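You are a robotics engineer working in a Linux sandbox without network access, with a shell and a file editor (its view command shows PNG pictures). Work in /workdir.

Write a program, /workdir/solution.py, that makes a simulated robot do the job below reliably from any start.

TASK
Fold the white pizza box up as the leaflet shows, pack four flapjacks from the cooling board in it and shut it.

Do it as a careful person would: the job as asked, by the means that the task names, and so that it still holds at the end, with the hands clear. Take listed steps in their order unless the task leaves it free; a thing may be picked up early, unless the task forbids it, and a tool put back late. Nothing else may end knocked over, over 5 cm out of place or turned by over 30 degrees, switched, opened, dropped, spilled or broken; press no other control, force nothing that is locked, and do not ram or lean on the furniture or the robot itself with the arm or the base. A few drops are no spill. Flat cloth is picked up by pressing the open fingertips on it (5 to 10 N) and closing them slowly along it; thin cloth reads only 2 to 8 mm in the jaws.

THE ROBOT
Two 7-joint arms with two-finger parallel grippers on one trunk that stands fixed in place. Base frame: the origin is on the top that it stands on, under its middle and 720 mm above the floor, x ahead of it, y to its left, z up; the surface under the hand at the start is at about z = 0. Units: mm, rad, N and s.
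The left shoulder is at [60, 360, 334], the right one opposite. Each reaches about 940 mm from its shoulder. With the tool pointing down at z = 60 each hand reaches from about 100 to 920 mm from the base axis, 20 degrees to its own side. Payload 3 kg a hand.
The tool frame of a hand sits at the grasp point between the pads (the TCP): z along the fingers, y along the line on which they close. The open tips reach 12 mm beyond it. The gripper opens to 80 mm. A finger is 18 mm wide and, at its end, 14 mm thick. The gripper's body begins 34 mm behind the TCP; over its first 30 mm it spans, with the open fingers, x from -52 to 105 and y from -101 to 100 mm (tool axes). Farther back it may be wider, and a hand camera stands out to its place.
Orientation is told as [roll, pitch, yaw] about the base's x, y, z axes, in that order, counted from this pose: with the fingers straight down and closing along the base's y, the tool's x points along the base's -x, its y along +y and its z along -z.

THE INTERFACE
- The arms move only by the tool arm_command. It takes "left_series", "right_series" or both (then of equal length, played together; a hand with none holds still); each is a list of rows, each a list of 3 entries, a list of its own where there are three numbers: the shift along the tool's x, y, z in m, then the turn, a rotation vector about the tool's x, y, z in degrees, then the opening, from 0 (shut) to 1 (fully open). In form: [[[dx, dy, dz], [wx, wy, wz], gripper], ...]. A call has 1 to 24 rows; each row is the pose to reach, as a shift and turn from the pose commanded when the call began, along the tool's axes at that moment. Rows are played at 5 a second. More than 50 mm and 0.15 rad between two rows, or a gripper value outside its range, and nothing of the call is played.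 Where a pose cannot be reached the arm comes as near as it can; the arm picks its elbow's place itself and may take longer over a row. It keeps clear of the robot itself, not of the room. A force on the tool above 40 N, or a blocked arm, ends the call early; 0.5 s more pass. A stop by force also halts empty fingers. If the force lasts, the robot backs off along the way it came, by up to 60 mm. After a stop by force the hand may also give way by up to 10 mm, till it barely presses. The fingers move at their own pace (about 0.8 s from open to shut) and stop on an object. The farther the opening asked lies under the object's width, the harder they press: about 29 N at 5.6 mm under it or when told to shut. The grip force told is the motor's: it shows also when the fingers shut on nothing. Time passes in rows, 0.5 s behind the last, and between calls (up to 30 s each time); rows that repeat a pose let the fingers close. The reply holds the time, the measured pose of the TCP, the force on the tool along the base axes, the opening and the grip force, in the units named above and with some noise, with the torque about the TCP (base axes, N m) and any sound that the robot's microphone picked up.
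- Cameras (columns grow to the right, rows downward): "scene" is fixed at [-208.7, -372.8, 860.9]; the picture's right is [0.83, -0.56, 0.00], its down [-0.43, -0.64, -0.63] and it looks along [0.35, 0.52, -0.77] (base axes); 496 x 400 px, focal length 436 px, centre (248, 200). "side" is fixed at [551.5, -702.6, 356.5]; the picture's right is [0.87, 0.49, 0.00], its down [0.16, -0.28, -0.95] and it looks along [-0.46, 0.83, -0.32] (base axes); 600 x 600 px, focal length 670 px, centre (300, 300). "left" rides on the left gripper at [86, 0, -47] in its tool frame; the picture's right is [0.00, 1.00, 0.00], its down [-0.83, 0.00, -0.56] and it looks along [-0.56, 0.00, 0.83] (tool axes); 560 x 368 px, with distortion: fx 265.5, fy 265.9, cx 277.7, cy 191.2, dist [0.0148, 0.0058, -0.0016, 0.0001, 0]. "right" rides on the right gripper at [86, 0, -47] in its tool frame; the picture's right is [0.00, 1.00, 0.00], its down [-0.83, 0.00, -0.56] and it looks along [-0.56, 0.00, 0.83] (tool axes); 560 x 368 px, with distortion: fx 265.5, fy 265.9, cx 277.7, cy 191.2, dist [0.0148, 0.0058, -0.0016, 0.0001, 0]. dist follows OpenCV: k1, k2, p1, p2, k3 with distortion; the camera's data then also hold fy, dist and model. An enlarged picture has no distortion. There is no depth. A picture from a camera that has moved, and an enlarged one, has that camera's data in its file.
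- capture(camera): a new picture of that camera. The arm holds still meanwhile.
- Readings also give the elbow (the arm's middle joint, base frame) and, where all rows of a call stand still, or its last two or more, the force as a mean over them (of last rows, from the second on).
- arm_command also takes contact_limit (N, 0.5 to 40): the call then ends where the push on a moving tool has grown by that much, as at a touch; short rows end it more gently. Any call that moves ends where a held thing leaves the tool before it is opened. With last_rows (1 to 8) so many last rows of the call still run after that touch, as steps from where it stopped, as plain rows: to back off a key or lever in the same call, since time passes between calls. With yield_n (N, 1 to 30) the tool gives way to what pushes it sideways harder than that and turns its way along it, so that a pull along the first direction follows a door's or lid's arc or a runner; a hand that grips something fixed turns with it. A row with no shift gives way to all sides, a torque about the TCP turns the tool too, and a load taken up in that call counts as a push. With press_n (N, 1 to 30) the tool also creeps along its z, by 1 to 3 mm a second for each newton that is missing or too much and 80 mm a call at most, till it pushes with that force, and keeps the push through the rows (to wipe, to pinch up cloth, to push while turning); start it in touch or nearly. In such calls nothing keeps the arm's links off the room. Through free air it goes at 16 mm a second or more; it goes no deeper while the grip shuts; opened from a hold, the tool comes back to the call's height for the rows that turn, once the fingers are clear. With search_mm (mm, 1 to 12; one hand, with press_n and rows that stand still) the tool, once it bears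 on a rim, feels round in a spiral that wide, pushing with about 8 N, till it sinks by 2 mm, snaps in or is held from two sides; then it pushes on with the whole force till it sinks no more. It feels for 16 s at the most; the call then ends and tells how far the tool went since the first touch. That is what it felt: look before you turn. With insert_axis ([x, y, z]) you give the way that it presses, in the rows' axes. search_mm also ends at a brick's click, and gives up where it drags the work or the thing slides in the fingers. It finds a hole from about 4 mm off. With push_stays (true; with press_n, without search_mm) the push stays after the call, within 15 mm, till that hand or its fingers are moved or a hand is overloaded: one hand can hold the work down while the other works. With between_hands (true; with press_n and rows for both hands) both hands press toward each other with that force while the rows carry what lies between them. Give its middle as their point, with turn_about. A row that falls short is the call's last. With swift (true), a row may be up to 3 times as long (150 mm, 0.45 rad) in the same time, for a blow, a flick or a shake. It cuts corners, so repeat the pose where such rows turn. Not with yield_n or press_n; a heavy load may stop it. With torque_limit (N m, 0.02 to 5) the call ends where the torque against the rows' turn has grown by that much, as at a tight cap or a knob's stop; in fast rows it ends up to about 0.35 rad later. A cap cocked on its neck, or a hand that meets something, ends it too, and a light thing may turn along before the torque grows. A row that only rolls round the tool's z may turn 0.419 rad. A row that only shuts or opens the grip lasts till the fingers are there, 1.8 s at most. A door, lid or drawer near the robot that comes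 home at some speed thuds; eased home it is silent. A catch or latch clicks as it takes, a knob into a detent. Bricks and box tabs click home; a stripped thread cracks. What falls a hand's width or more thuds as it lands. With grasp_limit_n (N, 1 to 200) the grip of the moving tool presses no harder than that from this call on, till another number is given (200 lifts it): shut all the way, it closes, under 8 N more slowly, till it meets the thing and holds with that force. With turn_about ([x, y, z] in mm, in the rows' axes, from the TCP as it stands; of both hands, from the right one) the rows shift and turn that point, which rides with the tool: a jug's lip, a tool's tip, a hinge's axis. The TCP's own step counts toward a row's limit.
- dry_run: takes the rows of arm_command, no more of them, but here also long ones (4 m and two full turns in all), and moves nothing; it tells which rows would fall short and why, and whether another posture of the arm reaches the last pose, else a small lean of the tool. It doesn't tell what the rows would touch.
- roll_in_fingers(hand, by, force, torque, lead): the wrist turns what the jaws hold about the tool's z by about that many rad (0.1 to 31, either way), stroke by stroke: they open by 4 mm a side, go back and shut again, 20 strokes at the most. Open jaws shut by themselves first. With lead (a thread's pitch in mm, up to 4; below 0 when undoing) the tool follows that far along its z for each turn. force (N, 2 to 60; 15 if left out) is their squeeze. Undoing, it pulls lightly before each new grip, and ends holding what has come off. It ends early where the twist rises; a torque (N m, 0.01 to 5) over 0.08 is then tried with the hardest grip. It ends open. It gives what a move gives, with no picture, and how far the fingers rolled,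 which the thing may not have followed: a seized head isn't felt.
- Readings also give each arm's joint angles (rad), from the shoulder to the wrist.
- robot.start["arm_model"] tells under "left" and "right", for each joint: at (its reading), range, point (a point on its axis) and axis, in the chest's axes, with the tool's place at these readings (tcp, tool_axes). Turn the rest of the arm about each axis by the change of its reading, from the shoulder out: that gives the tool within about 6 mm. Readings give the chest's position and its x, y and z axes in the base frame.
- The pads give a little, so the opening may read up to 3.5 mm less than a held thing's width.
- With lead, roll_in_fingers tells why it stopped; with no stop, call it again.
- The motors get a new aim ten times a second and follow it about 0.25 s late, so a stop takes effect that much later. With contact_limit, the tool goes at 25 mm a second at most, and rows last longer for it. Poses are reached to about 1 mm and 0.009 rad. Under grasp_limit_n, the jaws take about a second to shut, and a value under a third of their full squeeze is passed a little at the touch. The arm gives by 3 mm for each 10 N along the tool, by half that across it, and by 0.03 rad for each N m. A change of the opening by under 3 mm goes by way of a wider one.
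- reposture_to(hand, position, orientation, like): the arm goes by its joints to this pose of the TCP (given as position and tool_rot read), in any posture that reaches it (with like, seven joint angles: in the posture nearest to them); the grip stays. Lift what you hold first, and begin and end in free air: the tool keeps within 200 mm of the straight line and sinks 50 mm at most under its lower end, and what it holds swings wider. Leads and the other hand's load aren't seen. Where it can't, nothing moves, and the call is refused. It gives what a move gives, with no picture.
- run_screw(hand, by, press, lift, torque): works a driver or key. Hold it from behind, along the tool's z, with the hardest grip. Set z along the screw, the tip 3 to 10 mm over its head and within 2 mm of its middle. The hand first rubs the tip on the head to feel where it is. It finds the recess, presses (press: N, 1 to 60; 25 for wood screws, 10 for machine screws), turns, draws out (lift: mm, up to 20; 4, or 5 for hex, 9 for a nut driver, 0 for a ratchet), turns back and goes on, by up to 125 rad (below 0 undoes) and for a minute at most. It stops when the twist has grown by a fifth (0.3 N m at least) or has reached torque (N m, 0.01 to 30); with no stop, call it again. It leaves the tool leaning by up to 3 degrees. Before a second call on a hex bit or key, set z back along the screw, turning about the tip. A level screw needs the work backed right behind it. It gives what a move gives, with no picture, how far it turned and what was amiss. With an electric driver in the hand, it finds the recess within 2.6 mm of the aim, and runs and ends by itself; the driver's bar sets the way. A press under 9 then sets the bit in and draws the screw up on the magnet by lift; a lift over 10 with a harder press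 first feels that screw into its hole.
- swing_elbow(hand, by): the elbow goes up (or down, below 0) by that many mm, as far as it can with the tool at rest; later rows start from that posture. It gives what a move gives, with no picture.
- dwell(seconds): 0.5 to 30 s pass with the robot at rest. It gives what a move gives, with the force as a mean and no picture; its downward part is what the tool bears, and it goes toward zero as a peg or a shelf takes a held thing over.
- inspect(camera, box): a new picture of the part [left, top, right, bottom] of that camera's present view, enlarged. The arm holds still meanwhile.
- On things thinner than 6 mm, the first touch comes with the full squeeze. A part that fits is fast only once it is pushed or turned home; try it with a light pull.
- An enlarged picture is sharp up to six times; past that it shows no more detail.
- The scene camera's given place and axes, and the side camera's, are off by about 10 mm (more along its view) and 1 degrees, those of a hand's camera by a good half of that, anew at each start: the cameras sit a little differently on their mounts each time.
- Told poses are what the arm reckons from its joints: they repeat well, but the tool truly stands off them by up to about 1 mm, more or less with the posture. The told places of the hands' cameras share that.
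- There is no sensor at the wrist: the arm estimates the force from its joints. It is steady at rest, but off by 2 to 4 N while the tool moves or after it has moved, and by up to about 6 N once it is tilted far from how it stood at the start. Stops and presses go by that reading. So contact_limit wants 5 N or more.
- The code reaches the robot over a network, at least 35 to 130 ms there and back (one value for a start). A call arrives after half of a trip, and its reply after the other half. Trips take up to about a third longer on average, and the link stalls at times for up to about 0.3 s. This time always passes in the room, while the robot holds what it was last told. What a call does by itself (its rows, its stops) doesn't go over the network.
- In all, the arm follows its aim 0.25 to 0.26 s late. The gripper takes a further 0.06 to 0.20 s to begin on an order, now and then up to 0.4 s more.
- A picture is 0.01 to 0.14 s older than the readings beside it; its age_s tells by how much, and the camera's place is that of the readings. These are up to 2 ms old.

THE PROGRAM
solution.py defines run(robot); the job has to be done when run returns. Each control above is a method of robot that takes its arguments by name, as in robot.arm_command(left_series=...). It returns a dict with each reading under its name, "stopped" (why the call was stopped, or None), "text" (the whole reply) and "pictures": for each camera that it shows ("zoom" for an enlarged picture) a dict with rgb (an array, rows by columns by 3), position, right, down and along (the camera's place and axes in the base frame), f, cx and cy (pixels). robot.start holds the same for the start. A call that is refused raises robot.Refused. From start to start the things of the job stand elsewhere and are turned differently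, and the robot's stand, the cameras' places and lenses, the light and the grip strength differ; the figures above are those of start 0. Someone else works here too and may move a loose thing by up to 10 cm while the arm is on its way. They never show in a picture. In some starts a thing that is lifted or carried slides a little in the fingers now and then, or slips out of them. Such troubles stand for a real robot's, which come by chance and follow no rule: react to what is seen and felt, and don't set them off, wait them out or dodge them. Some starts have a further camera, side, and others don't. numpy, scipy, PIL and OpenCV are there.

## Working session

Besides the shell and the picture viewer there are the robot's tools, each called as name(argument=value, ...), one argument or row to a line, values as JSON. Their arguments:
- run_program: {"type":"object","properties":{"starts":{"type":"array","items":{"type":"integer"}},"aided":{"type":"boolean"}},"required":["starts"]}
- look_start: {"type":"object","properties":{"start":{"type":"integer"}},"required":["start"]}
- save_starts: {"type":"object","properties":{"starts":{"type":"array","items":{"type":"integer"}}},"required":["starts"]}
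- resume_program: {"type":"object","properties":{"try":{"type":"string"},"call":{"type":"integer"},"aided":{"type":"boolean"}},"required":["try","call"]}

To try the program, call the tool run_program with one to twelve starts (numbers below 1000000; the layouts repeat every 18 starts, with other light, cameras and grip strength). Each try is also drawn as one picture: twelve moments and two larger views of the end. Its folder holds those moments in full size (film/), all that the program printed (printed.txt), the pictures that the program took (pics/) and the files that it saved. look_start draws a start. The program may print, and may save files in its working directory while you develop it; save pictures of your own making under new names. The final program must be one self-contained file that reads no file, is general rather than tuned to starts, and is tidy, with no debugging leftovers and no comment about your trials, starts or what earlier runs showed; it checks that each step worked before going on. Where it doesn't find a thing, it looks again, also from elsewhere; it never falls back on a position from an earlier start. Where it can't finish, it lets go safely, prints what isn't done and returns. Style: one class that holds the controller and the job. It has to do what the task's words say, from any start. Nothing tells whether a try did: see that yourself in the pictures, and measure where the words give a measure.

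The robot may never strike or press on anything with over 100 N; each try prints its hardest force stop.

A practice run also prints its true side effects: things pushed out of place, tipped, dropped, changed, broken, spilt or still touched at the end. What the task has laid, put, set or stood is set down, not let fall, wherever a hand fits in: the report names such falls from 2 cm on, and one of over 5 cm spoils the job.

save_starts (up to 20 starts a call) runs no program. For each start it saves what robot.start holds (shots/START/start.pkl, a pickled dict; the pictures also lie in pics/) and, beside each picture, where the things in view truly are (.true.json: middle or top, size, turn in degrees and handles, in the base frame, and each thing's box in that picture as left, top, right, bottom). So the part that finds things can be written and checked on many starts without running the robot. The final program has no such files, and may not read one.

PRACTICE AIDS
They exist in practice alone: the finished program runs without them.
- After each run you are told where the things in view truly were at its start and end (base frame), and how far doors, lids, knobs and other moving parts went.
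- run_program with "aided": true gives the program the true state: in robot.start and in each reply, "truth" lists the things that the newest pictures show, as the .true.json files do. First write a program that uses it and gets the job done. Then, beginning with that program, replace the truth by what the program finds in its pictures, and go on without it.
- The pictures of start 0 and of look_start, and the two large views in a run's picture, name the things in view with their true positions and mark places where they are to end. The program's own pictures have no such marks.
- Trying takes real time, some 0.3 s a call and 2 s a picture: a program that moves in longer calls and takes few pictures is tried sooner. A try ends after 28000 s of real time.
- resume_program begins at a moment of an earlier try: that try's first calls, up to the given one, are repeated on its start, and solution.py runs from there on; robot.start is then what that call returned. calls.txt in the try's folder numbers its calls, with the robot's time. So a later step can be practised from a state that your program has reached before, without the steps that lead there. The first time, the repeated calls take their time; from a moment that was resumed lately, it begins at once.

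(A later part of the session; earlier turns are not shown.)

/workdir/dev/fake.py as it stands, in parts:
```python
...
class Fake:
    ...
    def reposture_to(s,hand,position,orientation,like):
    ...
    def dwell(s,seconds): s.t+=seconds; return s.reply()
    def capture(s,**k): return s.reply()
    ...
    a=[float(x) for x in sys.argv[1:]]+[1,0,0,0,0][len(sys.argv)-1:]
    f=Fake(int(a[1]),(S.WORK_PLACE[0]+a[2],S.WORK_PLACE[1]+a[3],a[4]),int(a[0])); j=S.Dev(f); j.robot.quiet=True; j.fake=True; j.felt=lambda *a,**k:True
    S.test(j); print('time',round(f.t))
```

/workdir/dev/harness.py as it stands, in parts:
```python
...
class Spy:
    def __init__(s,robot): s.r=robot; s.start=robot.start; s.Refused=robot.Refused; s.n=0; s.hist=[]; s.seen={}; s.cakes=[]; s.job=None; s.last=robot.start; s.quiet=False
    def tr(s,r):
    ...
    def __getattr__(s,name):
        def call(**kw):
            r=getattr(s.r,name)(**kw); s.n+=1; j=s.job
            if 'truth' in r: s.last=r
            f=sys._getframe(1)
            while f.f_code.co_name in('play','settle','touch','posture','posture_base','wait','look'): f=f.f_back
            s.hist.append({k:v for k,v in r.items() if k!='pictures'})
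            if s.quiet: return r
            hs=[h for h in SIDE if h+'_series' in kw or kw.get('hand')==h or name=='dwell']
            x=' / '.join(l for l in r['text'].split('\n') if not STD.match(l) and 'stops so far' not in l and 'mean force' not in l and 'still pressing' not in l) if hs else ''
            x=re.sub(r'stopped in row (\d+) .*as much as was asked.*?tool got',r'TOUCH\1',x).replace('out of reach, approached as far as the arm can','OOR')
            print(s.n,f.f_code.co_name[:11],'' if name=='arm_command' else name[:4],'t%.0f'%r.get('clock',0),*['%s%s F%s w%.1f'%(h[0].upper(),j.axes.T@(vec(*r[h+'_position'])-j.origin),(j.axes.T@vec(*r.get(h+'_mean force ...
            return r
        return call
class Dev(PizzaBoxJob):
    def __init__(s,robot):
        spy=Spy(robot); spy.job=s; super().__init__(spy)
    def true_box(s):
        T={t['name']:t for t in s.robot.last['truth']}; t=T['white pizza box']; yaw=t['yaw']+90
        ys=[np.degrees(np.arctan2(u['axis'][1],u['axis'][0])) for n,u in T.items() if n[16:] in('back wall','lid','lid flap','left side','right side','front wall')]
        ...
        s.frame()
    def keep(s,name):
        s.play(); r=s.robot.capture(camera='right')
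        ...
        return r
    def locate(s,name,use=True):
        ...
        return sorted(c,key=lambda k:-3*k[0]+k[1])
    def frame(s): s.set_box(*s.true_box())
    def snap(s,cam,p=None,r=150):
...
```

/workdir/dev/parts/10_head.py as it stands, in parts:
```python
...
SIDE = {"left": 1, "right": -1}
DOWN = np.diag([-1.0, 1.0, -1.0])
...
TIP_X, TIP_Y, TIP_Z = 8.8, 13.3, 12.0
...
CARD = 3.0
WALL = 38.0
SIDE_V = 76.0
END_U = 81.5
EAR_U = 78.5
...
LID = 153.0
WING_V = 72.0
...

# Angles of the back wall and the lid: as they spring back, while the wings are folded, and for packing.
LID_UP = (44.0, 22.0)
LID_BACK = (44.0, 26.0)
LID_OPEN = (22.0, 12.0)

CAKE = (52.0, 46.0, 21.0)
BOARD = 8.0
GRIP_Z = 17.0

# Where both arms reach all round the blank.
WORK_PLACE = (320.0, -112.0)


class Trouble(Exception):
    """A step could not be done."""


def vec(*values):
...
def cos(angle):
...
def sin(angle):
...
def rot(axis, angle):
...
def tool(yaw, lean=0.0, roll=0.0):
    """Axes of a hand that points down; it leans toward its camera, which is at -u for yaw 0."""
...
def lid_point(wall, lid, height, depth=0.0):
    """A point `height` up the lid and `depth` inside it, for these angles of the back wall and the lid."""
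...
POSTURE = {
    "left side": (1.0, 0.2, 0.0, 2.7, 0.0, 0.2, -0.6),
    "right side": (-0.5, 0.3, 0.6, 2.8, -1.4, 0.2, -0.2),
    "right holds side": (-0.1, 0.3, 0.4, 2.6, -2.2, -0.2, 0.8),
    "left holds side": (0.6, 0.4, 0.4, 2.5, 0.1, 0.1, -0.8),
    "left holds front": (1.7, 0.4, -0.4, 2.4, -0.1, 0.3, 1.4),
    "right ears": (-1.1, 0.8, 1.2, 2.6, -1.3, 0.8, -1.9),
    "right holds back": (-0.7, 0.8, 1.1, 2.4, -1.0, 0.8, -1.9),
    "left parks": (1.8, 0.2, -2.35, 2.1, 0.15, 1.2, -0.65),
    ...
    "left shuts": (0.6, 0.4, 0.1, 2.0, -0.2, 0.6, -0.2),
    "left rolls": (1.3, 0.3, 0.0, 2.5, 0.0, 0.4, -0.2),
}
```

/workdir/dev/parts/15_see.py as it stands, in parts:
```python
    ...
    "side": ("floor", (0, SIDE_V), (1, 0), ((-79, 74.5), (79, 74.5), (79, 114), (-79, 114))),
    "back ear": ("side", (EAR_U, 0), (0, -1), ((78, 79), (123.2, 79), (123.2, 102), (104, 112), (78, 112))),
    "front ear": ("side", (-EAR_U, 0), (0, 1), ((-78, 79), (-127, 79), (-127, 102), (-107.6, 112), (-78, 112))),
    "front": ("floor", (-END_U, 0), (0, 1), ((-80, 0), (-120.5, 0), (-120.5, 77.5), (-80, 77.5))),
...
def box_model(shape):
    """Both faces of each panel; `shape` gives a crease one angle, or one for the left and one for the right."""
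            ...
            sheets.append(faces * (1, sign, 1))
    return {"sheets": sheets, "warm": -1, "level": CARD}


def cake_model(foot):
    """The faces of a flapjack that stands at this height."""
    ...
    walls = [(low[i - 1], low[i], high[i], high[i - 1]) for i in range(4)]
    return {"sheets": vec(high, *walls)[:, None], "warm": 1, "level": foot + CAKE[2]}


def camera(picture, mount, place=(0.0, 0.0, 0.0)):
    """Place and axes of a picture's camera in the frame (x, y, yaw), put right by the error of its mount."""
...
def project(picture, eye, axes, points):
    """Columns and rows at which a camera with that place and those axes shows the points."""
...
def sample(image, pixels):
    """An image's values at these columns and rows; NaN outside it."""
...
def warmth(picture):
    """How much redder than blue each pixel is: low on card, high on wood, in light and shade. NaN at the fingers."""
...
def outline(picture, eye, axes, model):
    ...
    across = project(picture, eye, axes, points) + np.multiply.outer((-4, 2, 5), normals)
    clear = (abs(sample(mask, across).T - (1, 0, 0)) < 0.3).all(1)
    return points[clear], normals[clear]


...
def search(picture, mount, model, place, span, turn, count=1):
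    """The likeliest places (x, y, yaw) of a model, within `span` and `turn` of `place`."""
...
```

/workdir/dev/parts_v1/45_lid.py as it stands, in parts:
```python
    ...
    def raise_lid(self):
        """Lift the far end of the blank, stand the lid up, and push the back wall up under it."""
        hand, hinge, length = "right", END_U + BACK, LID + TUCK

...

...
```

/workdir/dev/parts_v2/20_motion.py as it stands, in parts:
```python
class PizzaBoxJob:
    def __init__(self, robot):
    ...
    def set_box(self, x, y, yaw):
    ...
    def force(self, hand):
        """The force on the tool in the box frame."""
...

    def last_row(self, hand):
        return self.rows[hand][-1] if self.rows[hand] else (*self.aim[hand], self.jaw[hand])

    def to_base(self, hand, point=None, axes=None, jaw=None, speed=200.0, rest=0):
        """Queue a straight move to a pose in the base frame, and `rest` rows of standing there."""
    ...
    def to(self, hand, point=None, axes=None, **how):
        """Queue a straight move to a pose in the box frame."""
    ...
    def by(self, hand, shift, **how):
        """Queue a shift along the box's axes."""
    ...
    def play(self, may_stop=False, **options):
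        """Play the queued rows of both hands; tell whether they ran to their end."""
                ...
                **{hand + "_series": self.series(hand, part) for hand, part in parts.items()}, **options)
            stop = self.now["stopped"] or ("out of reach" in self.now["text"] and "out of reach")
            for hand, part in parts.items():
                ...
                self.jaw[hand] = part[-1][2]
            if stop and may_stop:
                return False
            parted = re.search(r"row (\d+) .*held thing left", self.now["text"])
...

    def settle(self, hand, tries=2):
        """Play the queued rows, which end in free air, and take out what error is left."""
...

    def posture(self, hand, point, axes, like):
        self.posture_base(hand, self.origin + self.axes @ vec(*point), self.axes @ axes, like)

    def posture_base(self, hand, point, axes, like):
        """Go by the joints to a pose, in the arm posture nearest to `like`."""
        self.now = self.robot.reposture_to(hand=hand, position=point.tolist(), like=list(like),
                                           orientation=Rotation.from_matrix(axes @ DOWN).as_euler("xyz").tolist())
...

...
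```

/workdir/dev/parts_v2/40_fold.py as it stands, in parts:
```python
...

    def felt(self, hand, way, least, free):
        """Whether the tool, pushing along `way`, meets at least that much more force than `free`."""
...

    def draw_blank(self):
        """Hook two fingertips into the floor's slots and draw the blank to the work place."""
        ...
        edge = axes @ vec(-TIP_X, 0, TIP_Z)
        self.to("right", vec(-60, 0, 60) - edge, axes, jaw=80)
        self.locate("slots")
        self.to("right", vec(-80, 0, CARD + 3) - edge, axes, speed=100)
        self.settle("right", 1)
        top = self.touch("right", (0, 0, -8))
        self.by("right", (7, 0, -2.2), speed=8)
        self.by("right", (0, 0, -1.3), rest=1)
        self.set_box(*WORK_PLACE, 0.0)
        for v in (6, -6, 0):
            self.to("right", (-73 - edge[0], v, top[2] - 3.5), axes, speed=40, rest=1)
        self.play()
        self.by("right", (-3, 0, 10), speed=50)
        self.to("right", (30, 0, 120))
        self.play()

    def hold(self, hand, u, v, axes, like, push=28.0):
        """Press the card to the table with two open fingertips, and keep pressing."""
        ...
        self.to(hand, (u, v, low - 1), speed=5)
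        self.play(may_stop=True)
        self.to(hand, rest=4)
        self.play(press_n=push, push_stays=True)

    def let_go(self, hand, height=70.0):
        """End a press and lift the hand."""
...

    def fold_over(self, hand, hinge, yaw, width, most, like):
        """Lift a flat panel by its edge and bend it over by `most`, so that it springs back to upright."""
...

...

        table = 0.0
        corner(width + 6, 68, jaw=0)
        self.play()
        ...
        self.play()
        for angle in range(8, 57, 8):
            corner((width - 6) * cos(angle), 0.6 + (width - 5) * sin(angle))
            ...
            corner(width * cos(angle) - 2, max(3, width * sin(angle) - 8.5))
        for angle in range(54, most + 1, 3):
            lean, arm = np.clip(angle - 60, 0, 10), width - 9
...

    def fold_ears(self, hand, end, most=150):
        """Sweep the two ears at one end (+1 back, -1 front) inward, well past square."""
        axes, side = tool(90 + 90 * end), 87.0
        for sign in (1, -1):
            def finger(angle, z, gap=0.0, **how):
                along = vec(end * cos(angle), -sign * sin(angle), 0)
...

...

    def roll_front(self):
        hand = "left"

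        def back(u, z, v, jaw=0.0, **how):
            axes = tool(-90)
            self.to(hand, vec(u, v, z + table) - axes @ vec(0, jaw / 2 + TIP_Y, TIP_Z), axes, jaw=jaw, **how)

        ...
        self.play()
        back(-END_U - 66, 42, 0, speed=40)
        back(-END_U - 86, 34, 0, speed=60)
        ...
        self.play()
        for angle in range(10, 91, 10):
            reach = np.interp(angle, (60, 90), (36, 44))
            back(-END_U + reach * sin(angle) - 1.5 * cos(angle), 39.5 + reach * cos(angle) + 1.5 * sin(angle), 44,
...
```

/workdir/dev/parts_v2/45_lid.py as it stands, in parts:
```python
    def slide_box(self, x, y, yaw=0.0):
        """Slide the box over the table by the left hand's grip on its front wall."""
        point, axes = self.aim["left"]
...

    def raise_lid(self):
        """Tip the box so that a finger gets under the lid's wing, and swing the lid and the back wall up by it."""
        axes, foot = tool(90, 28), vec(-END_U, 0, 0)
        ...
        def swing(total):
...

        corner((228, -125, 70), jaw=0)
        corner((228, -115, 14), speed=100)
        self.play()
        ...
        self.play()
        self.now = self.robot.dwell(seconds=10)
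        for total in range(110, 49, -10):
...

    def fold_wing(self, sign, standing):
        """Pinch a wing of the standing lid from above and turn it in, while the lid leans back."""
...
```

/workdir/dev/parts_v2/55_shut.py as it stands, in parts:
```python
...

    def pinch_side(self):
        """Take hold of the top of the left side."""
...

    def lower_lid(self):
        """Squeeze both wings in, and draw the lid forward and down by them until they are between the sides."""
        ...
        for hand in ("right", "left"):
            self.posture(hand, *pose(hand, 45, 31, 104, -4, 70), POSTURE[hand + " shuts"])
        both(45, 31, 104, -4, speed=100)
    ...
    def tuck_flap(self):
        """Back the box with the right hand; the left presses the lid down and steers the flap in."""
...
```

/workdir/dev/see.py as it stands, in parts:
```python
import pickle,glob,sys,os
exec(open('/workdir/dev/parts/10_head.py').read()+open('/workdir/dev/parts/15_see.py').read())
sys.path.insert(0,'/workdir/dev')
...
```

```bash
cd /workdir/dev; python3 - <<'E'
s=open('parts/10_head.py').read()
a=s.index('# Angles of the back wall'); b=s.index('class Trouble')
s=s[:a]+'''# Angles of the back wall and the lid: as they spring back, while the wings are folded, and for packing.
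LID_UP = (45.0, 11.0)
LID_BACK = (50.0, 19.0)
LID_OPEN = (22.0, 12.0)

# A flapjack, the cooling board's height, and how high above its foot a flapjack is gripped.
CAKE = (52.0, 46.0, 21.0)
BOARD = 8.0
GRIP_Z = 17.0

# In the base frame: where both arms reach all round the blank, and where the left hand waits and parks.
WORK_PLACE = (320.0, -112.0)
LEFT_WAITS = (250.0, 130.0, 260.0)
LEFT_PARKS = (500.0, 620.0, 400.0)


'''+s[b:]
s=s.replace('''    "left rolls": (1.3''','''    "right looks": (-0.8, 0.2, 1.65, 2.5, -0.5, 1.05, -0.35),
    "left rolls": (1.3''')
open('parts/10_head.py','w').write(s)

s=open('parts/20_motion.py').read()
s=s.replace('''        self.set_box(*WORK_PLACE, 0.0)

''','''        self.way_out = {}
        self.again = False
        self.mount = np.zeros(6)
        self.picture = None
        self.table = 0.0
        self.shape = {}
        self.clicks = 0
        self.packed = []
        self.set_box(*WORK_PLACE, 0.0)

''')
s=s.replace('''            stop = self.now["stopped"] or''','''            self.clicks += "".join(re.findall("heard:.*", self.now["text"])).count("click")
            stop = self.now["stopped"] or''')
s=s.replace('''            if stop and may_stop:
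''','''            if stop and may_stop and "passed its limit" not in self.now["text"]:
''')
s=s.replace('''        self.now = self.robot.reposture_to(hand=hand, position=point.tolist(), like=list(like),''','''        self.play()
        point = vec(*point)
        self.now = self.robot.reposture_to(hand=hand, position=point.tolist(), like=list(POSTURE[f"{hand} {name}"]),''')
s=s.replace('''    def posture(self, hand, point, axes, like):
        self.posture_base(hand, self.origin + self.axes @ vec(*point), self.axes @ axes, like)

    def posture_base(self, hand, point, axes, like):
        """Go by the joints to a pose, in the arm posture nearest to `like`."""''','''    def posture(self, hand, point, axes, name):
        self.posture_base(hand, self.origin + self.axes @ vec(*point), self.axes @ axes, name)

    def posture_base(self, hand, point, axes, name):
        """Play the queued rows, then go by the joints to a pose, in the named posture of the arm."""''')
s=s.replace('''    def last_row(self''','''    def width(self, hand):
        return self.now[hand + "_grip_width"]

    def last_row(self''')
s+='''
    def wait(self, seconds):
        self.play()
        self.now = self.robot.dwell(seconds=seconds)

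    def pinch(self, hand, what, least, most, **options):
        """Shut the jaws, and make sure that they hold something of that width."""
        self.play()
        self.to(hand, jaw=0)
        self.play(**options)
        self.check_grip(hand, what, least, most)

    def check_grip(self, hand, what, least, most):
        if not least <= self.width(hand) <= most:
            raise Trouble(f"the {hand} hand doesn't hold {what}: its jaws read {self.width(hand)} mm")
'''
open('parts/20_motion.py','w').write(s)
s=open('parts/15_see.py').read()
s=s.replace('''    return {"sheets": sheets, "warm": -1, "level": CARD}''','''    # The angles of an open lid are known only roughly, so its outline isn't relied on.
    return {"sheets": sheets, "warm": -1, "level": CARD, "end": EAR_U if 0 < shape.get("back", 0) < 80 else np.inf}''')
s=s.replace('''"level": foot + CAKE[2]}''','''"level": foot + CAKE[2], "end": np.inf}''')
s=s.replace('''< 0.3).all(1)
''','''< 0.3).all(1) & (points[:, 0] < model["end"])
''')
open('parts/15_see.py','w').write(s)
E
cat > parts/30_look.py <<'E'

    # ---- looking ----

    def look(self):
        """Play the queued rows, then take a picture with the right hand's camera."""
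        self.play()
        picture = self.robot.capture(camera="right")["pictures"]["right"]
        self.picture = {**picture, "warm": warmth(picture)}
        return self.picture

    def seen_at(self, image, points):
        """What an image made of the last picture shows at these points of the box frame."""
        view = camera(self.picture, self.mount, (*self.origin[:2], self.yaw))
        return sample(image, project(self.picture, *view, points))

    def bare(self, start, end):
        """Whether the last picture shows the table, and no card, along this line."""
        card, wood = np.nanpercentile(self.picture["warm"], (3, 85))
        return np.mean(self.seen_at(self.picture["warm"], np.linspace(start, end, 30)) > 0.6 * card + 0.4 * wood) > 0.5

    def ear_is_in(self, end, sign):
        """Whether the last picture shows the dark cut edge of that ear across the end of the floor."""
        blue = np.log(np.asarray(self.picture["rgb"], np.float32)[..., 2] + 8)
        dark = cv2.dilate(cv2.morphologyEx(blue, cv2.MORPH_BLACKHAT, np.ones((11, 11))), np.ones((3, 3)))
        angles, reach = np.meshgrid(np.arange(20, 101, 4), np.arange(16, 45, 2))
        edge = np.dstack([end * (EAR_U + reach * cos(angles)), sign * (SIDE_V + 3 - reach * sin(angles)),
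                          np.interp(reach, (27, 47), (38.5, 30))])
        darkness = np.percentile(np.nan_to_num(self.seen_at(dark, edge)), 30, axis=0)
        return darkness.max() > 0.15 and angles[0, darkness.argmax()] >= 64

    def find_blank(self):
        """Find the flat blank and, from three views of it, how the camera sits on its mount."""
        model = box_model({})
        self.to_base("right", (400, -125, 250), DOWN, jaw=80)
        for x, y, z in ((340, -80, 240), (330, -150, 320), (420, -40, 340)):
            self.to_base("right", (x, y, z), tool(80, -25))
            pictures = [self.look()]
            place, = search(pictures[0], self.mount, model, (x - 110, y - 30, 0), 180, 45)
            place, mount, share = fit(pictures, self.mount, model, place, 6)
            if share > 0.6:
                break
        else:
            raise Trouble("the blank is not in sight")
        for point in ((170, 0, 200), (-60, 0, 75)):
            self.set_box(*place)
            self.to("right", point, tool(0, -35))
            pictures.append(self.look())
            place, mount, share = fit(pictures, mount, model, place, 6)
            if share < 0.45:
                raise Trouble("the blank is no longer where it was seen")
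        self.mount = mount
        self.set_box(*place)

    def survey(self):
        """Take the hands clear, look down on the box, and set its frame by the picture."""
        if self.last_row("left")[0][1] < LEFT_WAITS[1] - 20:
            self.by("left", (0, 0, 50))
            self.to_base("left", LEFT_WAITS, tool(-45))
            self.play()
        if self.last_row("right")[0][2] < 150 and "lid" not in self.shape:
            self.by("right", (0, 0, 40))
            self.to("right", (90, -40, 150))
        model, axes = box_model(self.shape), tool(90, -20)
        for point, span in (((10, 25, 205), 45), ((50, 50, 290), 150), ((-20, 10, 330), 150)):
            self.to("right", point, axes, jaw=80)
            self.posture("right", point, axes, "looks")
            place, = search(self.look(), self.mount, model, (*self.origin[:2], self.yaw), span, span / 4)
            place, _, share = fit([self.picture], self.mount, model, place, 0.5)
            if share > 0.45:
                self.set_box(*place)
                return
        raise Trouble("the box is not in sight")

    def find_cakes(self, foot, near, span, count):
        """The flapjacks at that height in the last picture, as (x, y, foot, turn), within `span` of `near`."""
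        model, cakes = cake_model(foot), []
        for guess in search(self.picture, self.mount, model, (*near[:2], 0), span, 45, count):
            place, _, share = max((fit([self.picture], self.mount, model, guess + (0, 0, turn), 0.2)
                                   for turn in (0, 90)), key=lambda result: result[2])
            if share > 0.55:
                cakes.append(vec(*place[:2], foot, (place[2] + 45) % 90 - 45))
        return cakes

E
python3 - <<'E'
s=open('/workdir/dev/parts/40_fold.py').read()
def rep(a,b,n=1):
    global s
    assert s.count(a)==n,(a,s.count(a)); s=s.replace(a,b)
a=s.index('    def felt'); b=s.index('    def draw_blank')
s=s[:a]+s[b:]
rep('''        self.to("right", vec(-60, 0, 60) - edge, axes, jaw=80)
        self.locate("slots")
''','')
rep('''        self.by("right", (7, 0, -2.2), speed=8)
''','''        if top is None:
            raise Trouble("the fingers didn't meet the blank")
        self.table = top[2] + edge[2] - CARD
        self.by("right", (7, 0, -2.2), speed=8)
''')
rep('''axes, like, push=28.0):''','''axes, posture, push=28.0):''')
rep('''        self.play()
        self.posture(hand, (u, v, 80), axes, like)''','''        self.posture(hand, (u, v, 80), axes, posture)''')
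rep('''        self.play(may_stop=True)
        self.to(hand, rest=4)''','''        self.play()
        self.to(hand, rest=4)''')
a=s.index('    def fold_over'); b=s.index('        for angle in range(8, 57, 8)')
s=s[:a]+'''    def meets_edge(self, hand, out):
        """Play the queued push; tell whether the card's edge pushes back along `out`."""
        free = self.force(hand)
        self.play()
        return (self.force(hand) - free) @ vec(*out) > 6

    def fold_over(self, hand, u):
        """Lift the side next to that hand by its edge, and bend it so far over that it springs back to upright."""
        sign = SIDE[hand]

        def corner(reach, z, lean=0.0, **how):
            axes = tool(-90 * sign, lean)
            self.to(hand, vec(u, sign * (SIDE_V + reach), z + self.table) - axes @ vec(-TIP_X, 0, TIP_Z), axes, **how)

        corner(WALL + 6, 78, jaw=0)
        self.posture(hand, (u, sign * (SIDE_V + WALL + 6 + TIP_X), 80), tool(-90 * sign), "side")
        self.way_out[hand] = 0, (0, 12 * sign, 5)
        corner(WALL + 5, 3, speed=100, rest=1)
        corner(WALL + 4, 0.7, speed=5)
        self.settle(hand, 1)
        corner(WALL - 6, 0.7, speed=12)
        if not self.meets_edge(hand, (0, sign, 0)) and not self.again:
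            raise Trouble("the finger missed the side's edge")
'''+s[b:]
a=s.index('        for angle in range(8, 57, 8)'); b=s.index('    def fold_ears')
s=s[:a]+s[a:b].replace('width','WALL').replace('most + 1','159').replace('''        self.play()
        self.now = self.robot.dwell(seconds=12)''','''        self.wait(12)''')+s[b:]
rep('''    def fold_ears(self, hand, end, most=150):
        """Sweep the two ears at one end (+1 back, -1 front) inward, well past square."""
        axes, side = tool(90 + 90 * end), 87.0
        for sign in (1, -1):
''','''    def sweep_ear(self, hand, end, sign, most=150):
        """Sweep the ear at that end (+1 back, -1 front) and side inward, well past square."""
        axes, side = tool(90 + 90 * end), 87.0

''')
a=s.index('            def finger'); b=s.index('    def roll_front')
s=s[:a]+''.join(l[4:] if l.strip() else l for l in s[a:b].splitlines(True))+s[b:]
a=s.index('        table = 0.0\n        back('); b=s.index('        back(-END_U - 66, 42')
s=s[:a]+'''        back(-END_U - 20, 110, 20)
        back(-END_U - 86, 60, 0)
        self.posture(hand, (-END_U - 86 - TIP_Y, 0, 60), tool(-90), "rolls")
        self.way_out[hand] = 0, (-10, 0, 5)
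        back(-END_U - 85, 3, 0, speed=100, rest=1)
        back(-END_U - 84, 0.6, 0, speed=5)
        self.settle(hand, 1)
        back(-END_U - 74, 0.6, 0, speed=12)
        if not self.meets_edge(hand, (-1, 0, 0)):
            raise Trouble("the finger missed the inner wall's edge")
        hinge = self.place(hand)[0] + TIP_Y + 42
        for angle in range(0, 66, 5):
            arm = np.interp(angle, (0, 20), (37.5, 39.5))
            back(hinge - arm * cos(angle), 0.5 + (arm - 1) * sin(angle), 0)
        self.to(hand, rest=3)
        self.play()
'''+s[b:]
rep('z + table) - axes @ vec(0, jaw','z + self.table) - axes @ vec(0, jaw')
rep('''    def roll_front(self):
''','''    def roll_front(self):
        """Crease the wall top, raise the front wall, roll the inner wall over it, and end with both in the jaws."""
''')
rep('''        for angle in range(10, 91, 10):
            reach''','''        self.way_out[hand] = 80, (0, 0, 20)
        for angle in range(10, 91, 10):
            reach''')
a=s.index('''        self.play()
        self.to(hand, jaw=0, rest=3)''')
s=s[:a]+'''        self.pinch(hand, "the rolled wall", 7, 12)

    def click_tabs(self):
        """Press on the rolled wall, which the left jaws guide, until its tabs click into the slots."""
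        self.to("right", (100, -60, 110), tool(180), jaw=0)
        self.to("right", (90, -100, 110), tool(90, 12))
        self.posture("right", (60, -100, 110), tool(90, 12), "holds side")
        try:
            self.to("right", (-78, -100, 90))
            self.posture("right", (-78, -80, 80), tool(90, 12), "clicks")
            self.to("right", (-78, -64, 60))
            self.play()
            for push, jaw in ((20, 11), (26, 12), (28, 13), (24, 15)):
                self.to("right", rest=7)
                self.play(press_n=push, push_stays=True)
                self.to("left", jaw=jaw, rest=4)
                self.pinch("left", "the rolled wall", 7, 12)
                if self.clicks >= 2:
                    return
            raise Trouble("the tabs didn't click")
        finally:
            self.let_go("right", 60)
            self.to("right", (70, -110, 110))
            self.posture("right", (110, -90, 110), tool(100), "turns")
'''
open('/workdir/dev/parts/40_fold.py','w').write(s)

s=open('/workdir/dev/parts/45_lid.py').read()
rep('''    def slide_box(self, x, y, yaw=0.0):
        """Slide the box over the table by the left hand's grip on its front wall."""''','''    def grip_front(self):
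        """Take the rolled front wall in the left jaws, unless they have it."""
        if self.place("left")[2] > 60:
            self.to("right", (60, -110, 230), tool(90))
            self.play()
            self.to("left", (-78, 44, 110), tool(-90), jaw=24)
            self.posture("left", (-78, 44, 90), tool(-90), "rolls")
            self.to("left", (-78, 44, 24), speed=80, rest=1)
        self.way_out["left"] = 24, (0, 0, 20)
        self.pinch("left", "the front wall", 7, 12)

    def slide_box(self, x, y, yaw=0.0):
        """Slide the box over the table by the left hand's grip on it."""''')
rep('''    def raise_lid(self):
''','''    def square_up(self):
        """Bring a half folded box back to the work place if it has strayed."""
        if np.linalg.norm(self.origin[:2] - WORK_PLACE) < 9 and abs(self.yaw) < 3.5:
            return
        if "side" not in self.shape:
            self.lay_out()
            return
        self.to("right", (120, -70, 200), tool(90))
        self.play()
        self.to("left", (-8, SIDE_V + 2, 130), tool(0), jaw=40)
        self.posture("left", (-8, SIDE_V + 2, 110), tool(0), "holds front")
        self.way_out["left"] = 40, (0, 0, 20)
        self.to("left", (-8, SIDE_V + 2, 34), speed=80, rest=1)
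        self.pinch("left", "the side", 1, 5)
        self.slide_box(*WORK_PLACE)
        self.to("left", jaw=40, rest=3)
        self.survey()

    def raise_lid(self):
''')
rep('''        corner((228, -125, 70), jaw=0)
''','''        self.way_out["right"] = 0, (0, -40, 0)
        corner((228, -125, 70), jaw=0)
''')
s=s.replace('''        self.play()
        self.now = self.robot.dwell(seconds=10)''','''        self.wait(10)''')
rep('''        self.wait(10)
        for total in range(110, 49, -10):
            swing(total)
        self.by("right", (0, -35, 0))
        self.play()
''','''        self.wait(10)
        for total in range(110, 49, -10):
            swing(total)
        self.by("right", (0, -35, 0))
        self.play()
        self.shape.update(back=LID_UP[0], lid=LID_UP[1])
''')
a=s.index('    def fold_wing')
s=s[:a]+'''    def turn_wing(self, sign):
        """Pinch a wing of the standing lid from above and turn it in, while the lid leans back."""
        def pose(angle, lid=LID_BACK, above=0.0, **how):
            wing = rot("z", sign * angle)
            point = lid_point(*lid, 134) + vec(0, sign * WING_V, 0) + rot("y", 90 - sum(lid)) @ wing @ vec(0, sign * 23, 0)
            tilt = rot("y", 90 - sum(LID_BACK))
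            self.to("right", point + above * tilt[:, 2], tilt @ wing @ tool(90, -sign * 14), **how)

        first = 25 if self.again else 0
        self.way_out["right"] = 40, (25, 0, 70)
        pose(first, LID_UP, 80, jaw=80)
        pose(first, LID_UP, speed=120)
        pose(first, jaw=20, speed=100, rest=1)
        self.pinch("right", "the wing", 1, 5)
        for angle in range(first + 7, 98, 5):
            pose(angle)
        self.wait(10)
        self.check_grip("right", "the wing", 1, 5)
        for angle in range(90, 54, -5):
            pose(angle)
        self.to("right", jaw=10, rest=3)
        pose(55, above=80, speed=100)
        self.by("right", (30, 0, 30))
        self.play()

    def bend_flap(self):
        """Pinch the flap from above and bend it in, while the lid leans far back."""
        def pose(angle, lid, above=0.0, **how):
            point = lid_point(*lid, LID) + rot("y", 90 - sum(lid) - angle) @ vec(0, -20, 26)
            tilt = rot("y", min(90 - sum(lid) - angle, 90 - sum(LID_BACK)))
            self.to("right", point + above * tilt[:, 2], tilt @ tool(90), **how)

        self.way_out["right"] = 50, (0, 0, 70)
        pose(0, LID_UP, 50, jaw=80)
        pose(0, LID_UP, speed=120)
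        pose(0, LID_BACK, jaw=20, speed=100, rest=2)
        self.pinch("right", "the flap", 1, 5)
        for angle in range(5, 106, 5):
            pose(angle, LID_BACK + min(1, angle / 80) * (vec(*LID_OPEN) - LID_BACK))
        self.wait(10)
        self.check_grip("right", "the flap", 1, 5)
        for angle in range(100, 59, -5):
            pose(angle, LID_OPEN)
        self.to("right", jaw=30, rest=3)
        self.by("right", (0, 0, 80), speed=80)
        self.by("right", (-60, 0, 70))
        self.play()
'''
open('/workdir/dev/parts/45_lid.py','w').write(s)
E
cat > parts/50_pack.py <<'E'

    # ---- packing ----

    def park_left(self):
        """Let go of the front wall, and turn the left shoulder away from the cooling board."""
        self.to("left", jaw=24, rest=3)
        self.by("left", (0, 0, 60), speed=100)
        self.to_base("left", (280, 0, 250))
        self.to_base("left", (400, 0, 380), tool(-45))
        self.to_base("left", (520, 300, 400))
        self.to_base("left", LEFT_PARKS, DOWN)
        self.posture_base("left", LEFT_PARKS, DOWN, "parks")

    def fetch_left(self):
        """Bring the left hand back from where it parks."""
        self.posture_base("left", LEFT_PARKS, DOWN, "returns")
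        self.to_base("left", (480, 320, 400))
        self.to_base("left", (330, 200, 350))
        self.to_base("left", LEFT_WAITS, tool(-45))
        self.play()

    def next_cake(self):
        """Look over the cooling board, and give the flapjack that is easiest to reach."""
        for point in ((200, 110, 190), (230, 60, 260), (250, 130, 300)):
            self.to_base("right", point, tool(90, -10), jaw=80)
            self.look()
            cakes = self.find_cakes(BOARD, (140, 180), 170, 6)
            if cakes:
                return min(cakes, key=lambda cake: cake[1] - 3 * cake[0])
        raise Trouble("no flapjack is in sight")

    def pick(self, aside):
        """Take a flapjack from the board, `aside` from its middle; give the lean that the hand needed."""
        cake = self.next_cake()
        self.to_base("right", (225, 70, 130), tool(90))
        self.posture_base("right", (225, 70, 120), tool(90), "packs")
        for _ in range(3):
            grip = cake[:3] + (0, 0, GRIP_Z) + rot("z", cake[3]) @ aside
            # Far to the left, the hand has to lean away from the left shoulder.
            lean = np.clip(grip[1] - np.interp(grip[0], (100, 150, 200), (202, 228, 260)), 0, 25)
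            self.to_base("right", (max(grip[0], 190), grip[1], 100), tool(90 + cake[3], lean))
            self.to_base("right", grip + (0, 0, 45))
            self.look()
            seen = self.find_cakes(cake[2], cake, 24, 1)
            if not seen:
                raise Trouble("the flapjack is no longer where it was seen")
            moved, cake = seen[0][:3] - cake[:3], seen[0]
            if np.linalg.norm(moved) < 5:
                break
        self.to_base("right", grip, speed=80, rest=1)
        self.pinch("right", "the flapjack", 42, 56, grasp_limit_n=4.5)
        self.to_base("right", (*grip[:2], GRIP_Z + 38), speed=60, rest=1)
        self.play()
        self.to_base("right", (max(grip[0], 190), grip[1], GRIP_Z + 38), speed=120)
        self.to_base("right", (215, 40, GRIP_Z + 38), speed=120)
        self.play()
        return lean

    def put(self, point, lean):
        """Carry the flapjack low over the side, and set it down on the floor."""
        tilt = max(0, lean - 10)
        high, low = GRIP_Z + 48 + 35 * sin(tilt), CARD + GRIP_Z + 0.8 + 35 * sin(tilt)
        self.to("right", (0, 125, high), tool(90, lean - tilt), speed=120)
        self.play()
        self.check_grip("right", "the flapjack", 42, 56)
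        self.to("right", point + (0, 0, high), speed=80)
        self.play()
        self.to("right", point + (0, 0, low + 11), speed=60)
        self.to("right", point + (0, 0, low), speed=12, rest=1)
        self.play()
        self.to("right", jaw=self.width("right") + 7.5)
        self.play(grasp_limit_n=200)
        self.by("right", (0, 0, 45), speed=80)
        self.play()

    def nudge(self, u, v, goal):
        """Push a flapjack in the box forward from u to the goal, with the back of a finger."""
        self.to("right", (u + 48, v, 60), tool(90))
        self.to("right", jaw=0, rest=4)
        self.to("right", (u + 48, v, 20), speed=80)
        self.to("right", (goal + CAKE[0] / 2 + TIP_Y, v, 20), speed=20, rest=1)
        self.by("right", (5, 0, 0))
        self.by("right", (0, 0, 45))
        self.play()
E
python3 - <<'E'
s=open('/workdir/dev/parts/55_shut.py').read()
a=s.index('    def pinch_side'); b=s.index('    def lower_lid')
s=s[:a]+'''    def push_lid_up(self):
        """Push the lid up from behind, against the left hand, until the back wall has stood upright."""
        axes = tool(180, 36)

        def corner(point, **how):
            self.to("right", vec(*point) + (0, 20, 0) - axes @ vec(-TIP_X, 0, TIP_Z), axes, **how)

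        self.to("right", (130, -60, 260), tool(120), jaw=0)
        self.posture("right", (210, -30, 250), tool(170, 10), "holds back")
        self.way_out["right"] = 0, (40, 0, 90)
        corner((265, 0, 190))
        corner((265, 0, 80), speed=120)
        for total in range(35, 116, 5):
            corner(lid_point(0.75 * total, 0.25 * total, 142, -CARD / 2), speed=80)
        self.wait(10)
        for total in range(110, 49, -10):
            corner(lid_point(0.75 * total, 0.25 * total, 142, -CARD / 2))
        self.by("right", (25, 0, 120))
        self.play()
        self.shape.update(back=LID_UP[0], lid=LID_UP[1])

'''+s[b:]
s=s.replace('POSTURE[hand + " shuts"]','"shuts"').replace('''        self.now = self.robot.dwell(seconds=10)''','''        self.wait(10)''')
open('/workdir/dev/parts/55_shut.py','w').write(s)
E
cat > parts/60_job.py <<'E'

    # ---- the steps ----

    def lay_out(self):
        self.find_blank()
        self.draw_blank()
        self.survey()
        if np.linalg.norm(self.origin[:2] - WORK_PLACE) > 9 or abs(self.yaw) > 3.5:
            raise Trouble("the blank didn't follow the fingers")

    def fold_left_side(self):
        self.square_up()
        x, y, z = self.pose("left")[0]
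        if y > LEFT_WAITS[1] + 50:
            self.to_base("left", (x - 20, y, max(z, 350)), DOWN)
            self.to_base("left", (330, 200, 350))
            self.to_base("left", LEFT_WAITS, tool(-45))
        self.to("right", (120, -50, 140), tool(90))
        self.posture("right", (120, -50, 140), tool(90), "turns")
        self.hold("right", 22, -50, tool(90, 12), "side")
        self.fold_over("left", -30)
        self.let_go("right", 50)
        self.check_side(1, (88, 0))

    def fold_right_side(self):
        self.square_up()
        self.to("right", (120, -50, 140), tool(90))
        self.to("right", (70, -130, 90))
        self.play()
        self.hold("left", 10, 38, tool(-90, 12), "holds side")
        self.fold_over("right", 50)
        self.let_go("left")
        self.check_side(-1, (88, 88))

    def check_side(self, sign, angles):
        self.shape["side"] = angles
        self.survey()
        if not self.bare((-70, 87 * sign, WALL), (70, 87 * sign, WALL)):
            raise Trouble("the side doesn't stand")

    def fold_ears(self):
        self.square_up()
        out = {end: [sign for sign in (1, -1) if not (self.again and self.ear_is_in(end, sign))] for end in (1, -1)}
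        self.turn_right_hand()
        if out[1]:
            self.hold("left", -100, 0, tool(0, 10), "holds front", 15)
            for sign in out[1]:
                self.sweep_ear("right", 1, sign)
            self.let_go("left", 60)
        if out[-1]:
            self.hold("right", 160, 0, tool(180), "holds back", 15)
            self.to("left", (-100, 0, 90), tool(0))
            self.posture("left", (-100, 0, 80), tool(0), "holds front")
            for sign in out[-1]:
                self.sweep_ear("left", -1, sign)
            self.let_go("right")
        self.shape.update({"side": 85, "back ear": 80, "front ear": 80})
        self.survey()
        if not all(self.ear_is_in(end, sign) for end in (1, -1) for sign in (1, -1)):
            raise Trouble("an ear still stands out")

    def turn_right_hand(self):
        """Bring the right hand over the back wall, with its jaws across the box."""
        self.to("right", (120, -50, 140), tool(110))
        self.to("right", (115, -30, 110), tool(180))
        self.posture("right", (110, -30, 100), tool(180), "ears")

    def fold_front(self):
        self.square_up()
        self.turn_right_hand()
        self.hold("right", 57, -12, tool(180, 15), "holds back")
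        self.roll_front()
        self.let_go("right", 80)
        self.click_tabs()
        self.shape.update({"side": 89, "front ear": 90, "front": 90, "top": 83, "inner": 97})
        self.to("left", jaw=16, rest=2)
        self.to("left", (-78, 44, 24), tool(-90), speed=20, rest=1)
        self.play()

    def stand_lid(self):
        self.grip_front()
        self.to("right", (200, -130, 110), tool(90, 10), jaw=0)
        self.play()
        self.slide_box(310, -100)
        self.raise_lid()
        self.to("right", (200, -120, 260), tool(90), jaw=80)
        self.posture("right", (240, -50, 270), tool(90), "wings")
        self.look()
        if not self.bare((190, -95, CARD), (250, -95, CARD)):
            raise Trouble("the lid still lies on the table")

    def fold_wing(self, sign):
        self.over_lid(*((320, -160, -20) if sign > 0 else (320, -140, -5)))
        self.turn_wing(sign)
        self.shape["wing"] = (55 * (sign > 0), 55)

    def fold_flap(self):
        self.over_lid(300, -160, -20)
        self.bend_flap()
        self.shape.update(back=LID_OPEN[0], lid=LID_OPEN[1], flap=48)

    def over_lid(self, *place):
        """Hold the box at that place, with the right hand above its lid."""
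        self.grip_front()
        if self.again:
            self.to("right", (180, -60, 280), tool(90))
            self.posture("right", (220, -50, 270), tool(90), "wings")
        self.slide_box(*place)

    def make_room(self):
        self.grip_front()
        self.slide_box(330, -110)
        self.park_left()
        self.to("right", (30, 20, 260), tool(90))
        self.survey()

    def pack(self, u, v):
        """Pack one flapjack; a front one is set down short of its place, where the fingers fit."""
        aside, first = vec(0, -11 * np.sign(v) * (u > 0), 0), max(u, -19)
        self.way_out["right"] = 60, (0, 0, 60)
        lean = self.pick(aside)
        self.put(vec(first, v, 0) + aside, lean)
        if first > u:
            self.nudge(first, v, u)
        self.by("right", (0, 0, 60))
        self.survey()
        inside = [self.axes.T @ (cake[:3] - self.origin) for cake in self.find_cakes(CARD, self.origin, 60, 4)]
        if not any(np.abs(cake[:2] - (u, v)).max() < 8 for cake in inside):
            raise Trouble("the flapjack is not at its place")

    def lift_lid(self):
        if self.pose("left")[0][1] > LEFT_PARKS[1] - 50:
            self.fetch_left()
        self.grip_front()
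        self.slide_box(240, -130)
        self.push_lid_up()
        self.to("right", (220, -130, 280), tool(90))
        self.play()
        self.slide_box(385, -170)
        self.to("left", jaw=24, rest=3)
        self.to("right", (30, 0, 270))
        self.survey()

    def shut_lid(self):
        self.lower_lid()
        self.tuck_flap()

    # ---- the job ----

    def steps(self):
        return (("lay the blank out", self.lay_out),
                ("fold the left side up", self.fold_left_side),
                ("fold the right side up", self.fold_right_side),
                ("turn the ears in", self.fold_ears),
                ("roll the front wall and click its tabs", self.fold_front),
                ("stand the lid up", self.stand_lid),
                ("turn the right wing in", self.fold_wing, -1),
                ("turn the left wing in", self.fold_wing, 1),
                ("turn the flap in", self.fold_flap),
                ("set the box by the cooling board", self.make_room),
                ("pack the first flapjack", self.pack, -34.5, -26),
                ("pack the second flapjack", self.pack, -34.5, 26),
                ("pack the third flapjack", self.pack, 37, -26),
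                ("pack the fourth flapjack", self.pack, 37, 26),
                ("lift the lid", self.lift_lid),
                ("shut the lid", self.shut_lid))

    def back_off(self):
        """Let go, and draw the hands out of the card by the ways that the present step has noted."""
        for hand in SIDE:
            self.rows[hand], self.aim[hand] = [], self.pose(hand)
        for hand in ("right", "left"):
            jaw, shift = self.way_out.get(hand, (None, (0, 0, 10)))
            self.to(hand, jaw=jaw, rest=4)
            self.by(hand, shift, speed=50)
            self.play(may_stop=True, grasp_limit_n=200)

    def attempt(self, what, step, *values, tries=3):
        """Do a step; after a mishap, free the hands, look at the box and begin the step anew."""
        for count in range(tries):
            self.again, self.way_out = count > 0, {}
            try:
                if self.again and step != self.lay_out:
                    self.survey()
                step(*values)
                return True
            except (Trouble, self.robot.Refused) as trouble:
                print(f"{what}: {trouble}")
                self.back_off()
        return False

    def run(self, first=0, last=None):
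        steps = self.steps()
        for index, step in list(enumerate(steps))[first:last]:
            if not self.attempt(*step):
                print("Not done:", "; ".join(step[0] for step in steps[index:]))
                return
E
python3 - <<'E'
s=open('/workdir/dev/harness.py').read()
a=s.index('    def keep(s'); b=s.index('    def frame(s)')
s=s[:a]+'''    def look(s):
        if hasattr(s,'fake'): return s.play()
        p=super().look(); name=sys._getframe(1).f_code.co_name
        pickle.dump({**s.robot.last,'mount':s.mount,'shape':dict(s.shape),'box':(*s.origin[:2],s.yaw)},open('look_%03d_%s.pkl'%(s.robot.n,name),'wb')); return p
    def survey(s):
        o,y=s.origin,s.yaw; super().survey()
        if hasattr(s,'fake'): return
        try: e=vec(*s.origin[:2],s.yaw)-s.true_box()
        except KeyError: e=''
        print('   survey at',vec(*s.origin[:2],s.yaw),'moved',vec(*(s.origin-o)[:2],s.yaw-y),'share %.2f'%SHARES[-1],'err',e)
    def find_cakes(s,foot,near,*a):
        c=super().find_cakes(foot,near,*a); print('   cakes',*[vec(*(s.axes.T@(k[:3]-s.origin))[:2],k[3]-s.yaw) if foot==CARD else k for k in c]); return c
    KEYS='aim jaw mount table shape clicks packed origin yaw axes picture'.split()
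    def attempt(s,what,*a,**k):
        print('STEP',[t[0] for t in s.steps()].index(what),what,'after call',s.robot.n)
        if not hasattr(s,'fake'): s.mark()
        return super().attempt(what,*a,**k)
    def mark(s): pickle.dump({k:getattr(s,k) for k in s.KEYS}|{'now':{k:v for k,v in s.now.items() if k!='pictures'}},open('state_%d.pkl'%s.robot.n,'wb'))
    def load(s,run,n):
        s.__dict__.update(pickle.load(open(f'/workdir/runs/{run}/state_{n}.pkl','rb'))); s.robot.n=n
'''+s[b:]
s=s.replace("        spy=Spy(robot); spy.job=s; super().__init__(spy)","""        spy=Spy(robot); spy.job=s
        if 'left_position' not in spy.start: spy.start=pickle.load(open('/workdir/shots/0/start.pkl','rb'))
        super().__init__(spy)""")
s=s.replace("            if 'truth' in r: s.last=r","            s.last=r")
s=s.replace("T={t['name']:t for t in s.robot.last['truth']}","T={t['name']:t for t in s.robot.last.get('truth') or []}")
s=s.replace("'wait','look')","'wait','look','pinch','meets_edge')")
s=s.replace("class Dev(PizzaBoxJob):","""SHARES=[]; _fit=fit
def fit(*a):
    r=_fit(*a); SHARES.append(r[2]); return r
class Dev(PizzaBoxJob):""")
open('/workdir/dev/harness.py','w').write(s)
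s=open('/workdir/dev/fake.py').read()
s=s.replace("'wait','look')","'wait','look','pinch','meets_edge','<lambda>')")
s=s.replace("j.felt=lambda *a,**k:True","""j.clicks=2
    j.meets_edge=lambda *a:j.play() or True; j.check_grip=lambda *a:0; j.bare=j.ear_is_in=lambda *a:True
    S.search=lambda p,m,mo,place,span,*a:[V(150,-125,0) if span==180 else V(*place)]; S.fit=lambda p,m,mo,place,sl:(place,m,1)
    bx=100 if a[1] in(3,16) else 150; C=[V(bx+52,134,8,7),V(bx+52,226,8,-1),V(bx-52,134,8,3),V(bx-52,226,8,6)]
    j.find_cakes=lambda foot,near,span,n:[near] if n==1 else [C.pop(0)] if foot==8 else [V(*(j.origin+j.axes@V(u,v,3)),0) for u in(-34.5,37) for v in(-26,26)]
    j.width=lambda h:50""")
open('/workdir/dev/fake.py','w').write(s)
E
./mk.sh <<'E'
def test(j): j.run(0,15)
E
python3 fake.py 1 3 | cut -c1-150
```

```text
STEP 0 lay the blank out after call 0
   9 find_blank 456 r  arms 99   | world 21 right_hand w_bracket | j4 0.05  [ 0.99 -0.04  0.22  2.99  0.99  0.71  0.28]
  10 draw_blank 500 r  arms 99   | world 8 right_hand w_bracket | j4 0.07  [1.03 0.23 0.28 2.91 1.26 0.55 0.05]
STEP 1 fold the left side up after call 10
STEP 2 fold the right side up after call 30
 121 fold_over 572 r  arms 14 left_bbox right_bbox | world 54 right_hand w_table | j4 0.26  [-0.19  0.43  0.4   2.72 -1.08 -0.01 -0.32]
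STEP 3 turn the ears in after call 49
STEP 4 roll the front wall and click its tabs after call 78
 239 roll_front 613 l  arms 6 left_nub right_l5c | world 50 left_cam w_bracket | j4 0.15  [ 1.73  0.34 -0.29  2.45  0.26  0.37 -0.35]
 257 roll_front 634 l  arms 10 left_nub right_l5c | world 34 left_hand w_bracket | j4 0.49  [ 1.21  0.26  0.02  2.55 -0.02  0.34 -0.32]
 261 roll_front 640 l  arms 13 left_hand right_bbox | world 37 left_hand w_bracket | j4 0.49  [ 1.15  0.35  0.01  2.49 -0.01  0.3  -0.41]
 262 roll_front 647 l  arms 12 left_hand right_bbox | world 72 left_hand w_bracket | j4 0.55  [ 1.15  0.39  0.    2.48 -0.01  0.28 -0.41]
 264 roll_front 647 l  arms 11 left_hand right_bbox | world 66 left_hand w_table | j4 0.56  [ 1.15  0.42  0.    2.47 -0.01  0.26 -0.41]
 265 roll_front 647 l  arms 10 left_hand right_bbox | world 56 left_hand w_table | j4 0.57  [ 1.15  0.44  0.    2.46 -0.01  0.23 -0.41]
 266 roll_front 649 l  arms 10 left_hand right_bbox | world 57 left_hand w_table | j4 0.57  [ 1.15  0.44  0.    2.46 -0.01  0.23 -0.41]
 267 roll_front 651 l  arms 10 left_hand right_bbox | world 57 left_hand w_table | j4 0.56  [ 1.16  0.43  0.    2.47 -0.01  0.24 -0.4 ]
 268 roll_front 651 l  arms 11 left_hand right_bbox | world 59 left_hand w_table | j4 0.56  [ 1.16  0.43  0.    2.47 -0.01  0.24 -0.4 ]
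 269 let_go 529 r  arms 8 left_hand right_bbox | world 78 right_cam w_table | j4 0.50  [-0.86  0.75  1.31  2.54 -0.83  0.87 -1.98]
 276 click_tabs 657 r POST arms 43 left_nub right_hand | world 99   | j6 0.08  [ 0.42  0.29 -0.24  2.41 -2.54 -0.49  1.22]
 288 click_tabs 674 r  arms 35 left_l7 right_bbox | world 99   | j6 0.09  [ 0.21  0.3  -0.03  2.36 -2.67 -0.49  1.33]
 291 click_tabs 674 r POST arms 37 left_nub right_hand | world 99   | j6 0.09  [-1.    0.26  1.29  2.69 -0.61  0.45 -0.91]
STEP 5 stand the lid up after call 111
 327 stand_lid 1069 r POST arms 99   | world 0 right_hand w_frame | j4 0.74  [-0.91  0.53  1.41  2.06 -0.6   1.07 -0.77]
STEP 6 turn the right wing in after call 127
 332 turn_wing 766 r  arms 99   | world -4 right_hand w_frame | j4 0.59  [-1.33  0.73  1.44  2.44 -0.48  0.98 -0.9 ]
STEP 7 turn the left wing in after call 134
 357 turn_wing 766 r  arms 83 left_l5c right_hand | world -10 right_l6b w_wall | j4 0.76  [-0.58  0.7   1.14  2.04 -0.51  1.29 -0.41]
STEP 8 turn the flap in after call 141
STEP 9 set the box by the cooling board after call 148
STEP 10 pack the first flapjack after call 155
STEP 11 pack the second flapjack after call 171
STEP 12 pack the third flapjack after call 187
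 492 pick 842 r  arms 87 left_l0 right_bbox | world 1 right_l5c w_pole | j4 0.62  [ 0.57  0.67  0.94  2.3  -0.96  0.66  0.63]
 493 pick 850 r  arms 87 left_l0 right_bbox | world -1 right_l5c w_pole | j4 0.75  [ 0.67  0.76  0.82  2.25 -1.08  0.61  0.7 ]
 494 pick 850 r  arms 87 left_l0 right_bbox | world -1 right_l5c w_pole | j4 0.79  [ 0.67  0.76  0.82  2.25 -1.08  0.61  0.7 ]
 496 pick 852 r  arms 87 left_l0 right_bbox | world -1 right_l5c w_pole | j4 0.75  [ 0.61  0.7   0.9   2.28 -1.    0.64  0.65]
 498 pick 855 r  arms 88 left_l0 right_bbox | world 8 right_cam w_bracket | j4 0.51  [ 0.12  0.53  0.91  2.53 -1.02  0.48  0.3 ]
STEP 13 pack the fourth flapjack after call 202
STEP 14 lift the lid after call 217
 569 push_lid_up 900 r  arms 69 left_l5c right_hand | world -23 right_l6b w_wall | j4 0.61  [-0.95  0.77  1.53  2.43 -0.36  1.25 -2.15]
 570 push_lid_up 900 r  arms 13 left_l5c right_hand | world 96 right_hand w_leaflet | j4 0.44  [-1.03  0.77  1.62  2.6  -0.36  1.15 -2.09]
 594 survey 468 l  arms -25 left_l6b right_hand | world 65 left_hand w_leaflet | j4 0.11  [ 0.97 -0.73 -0.1   2.92 -0.08  0.95  0.16]
 594 survey 468 r  arms -25 left_l6b right_hand | world 65 left_hand w_leaflet | j4 0.11  [-1.88  0.49  2.38  2.61 -0.41  0.94 -0.76]
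time 598
```

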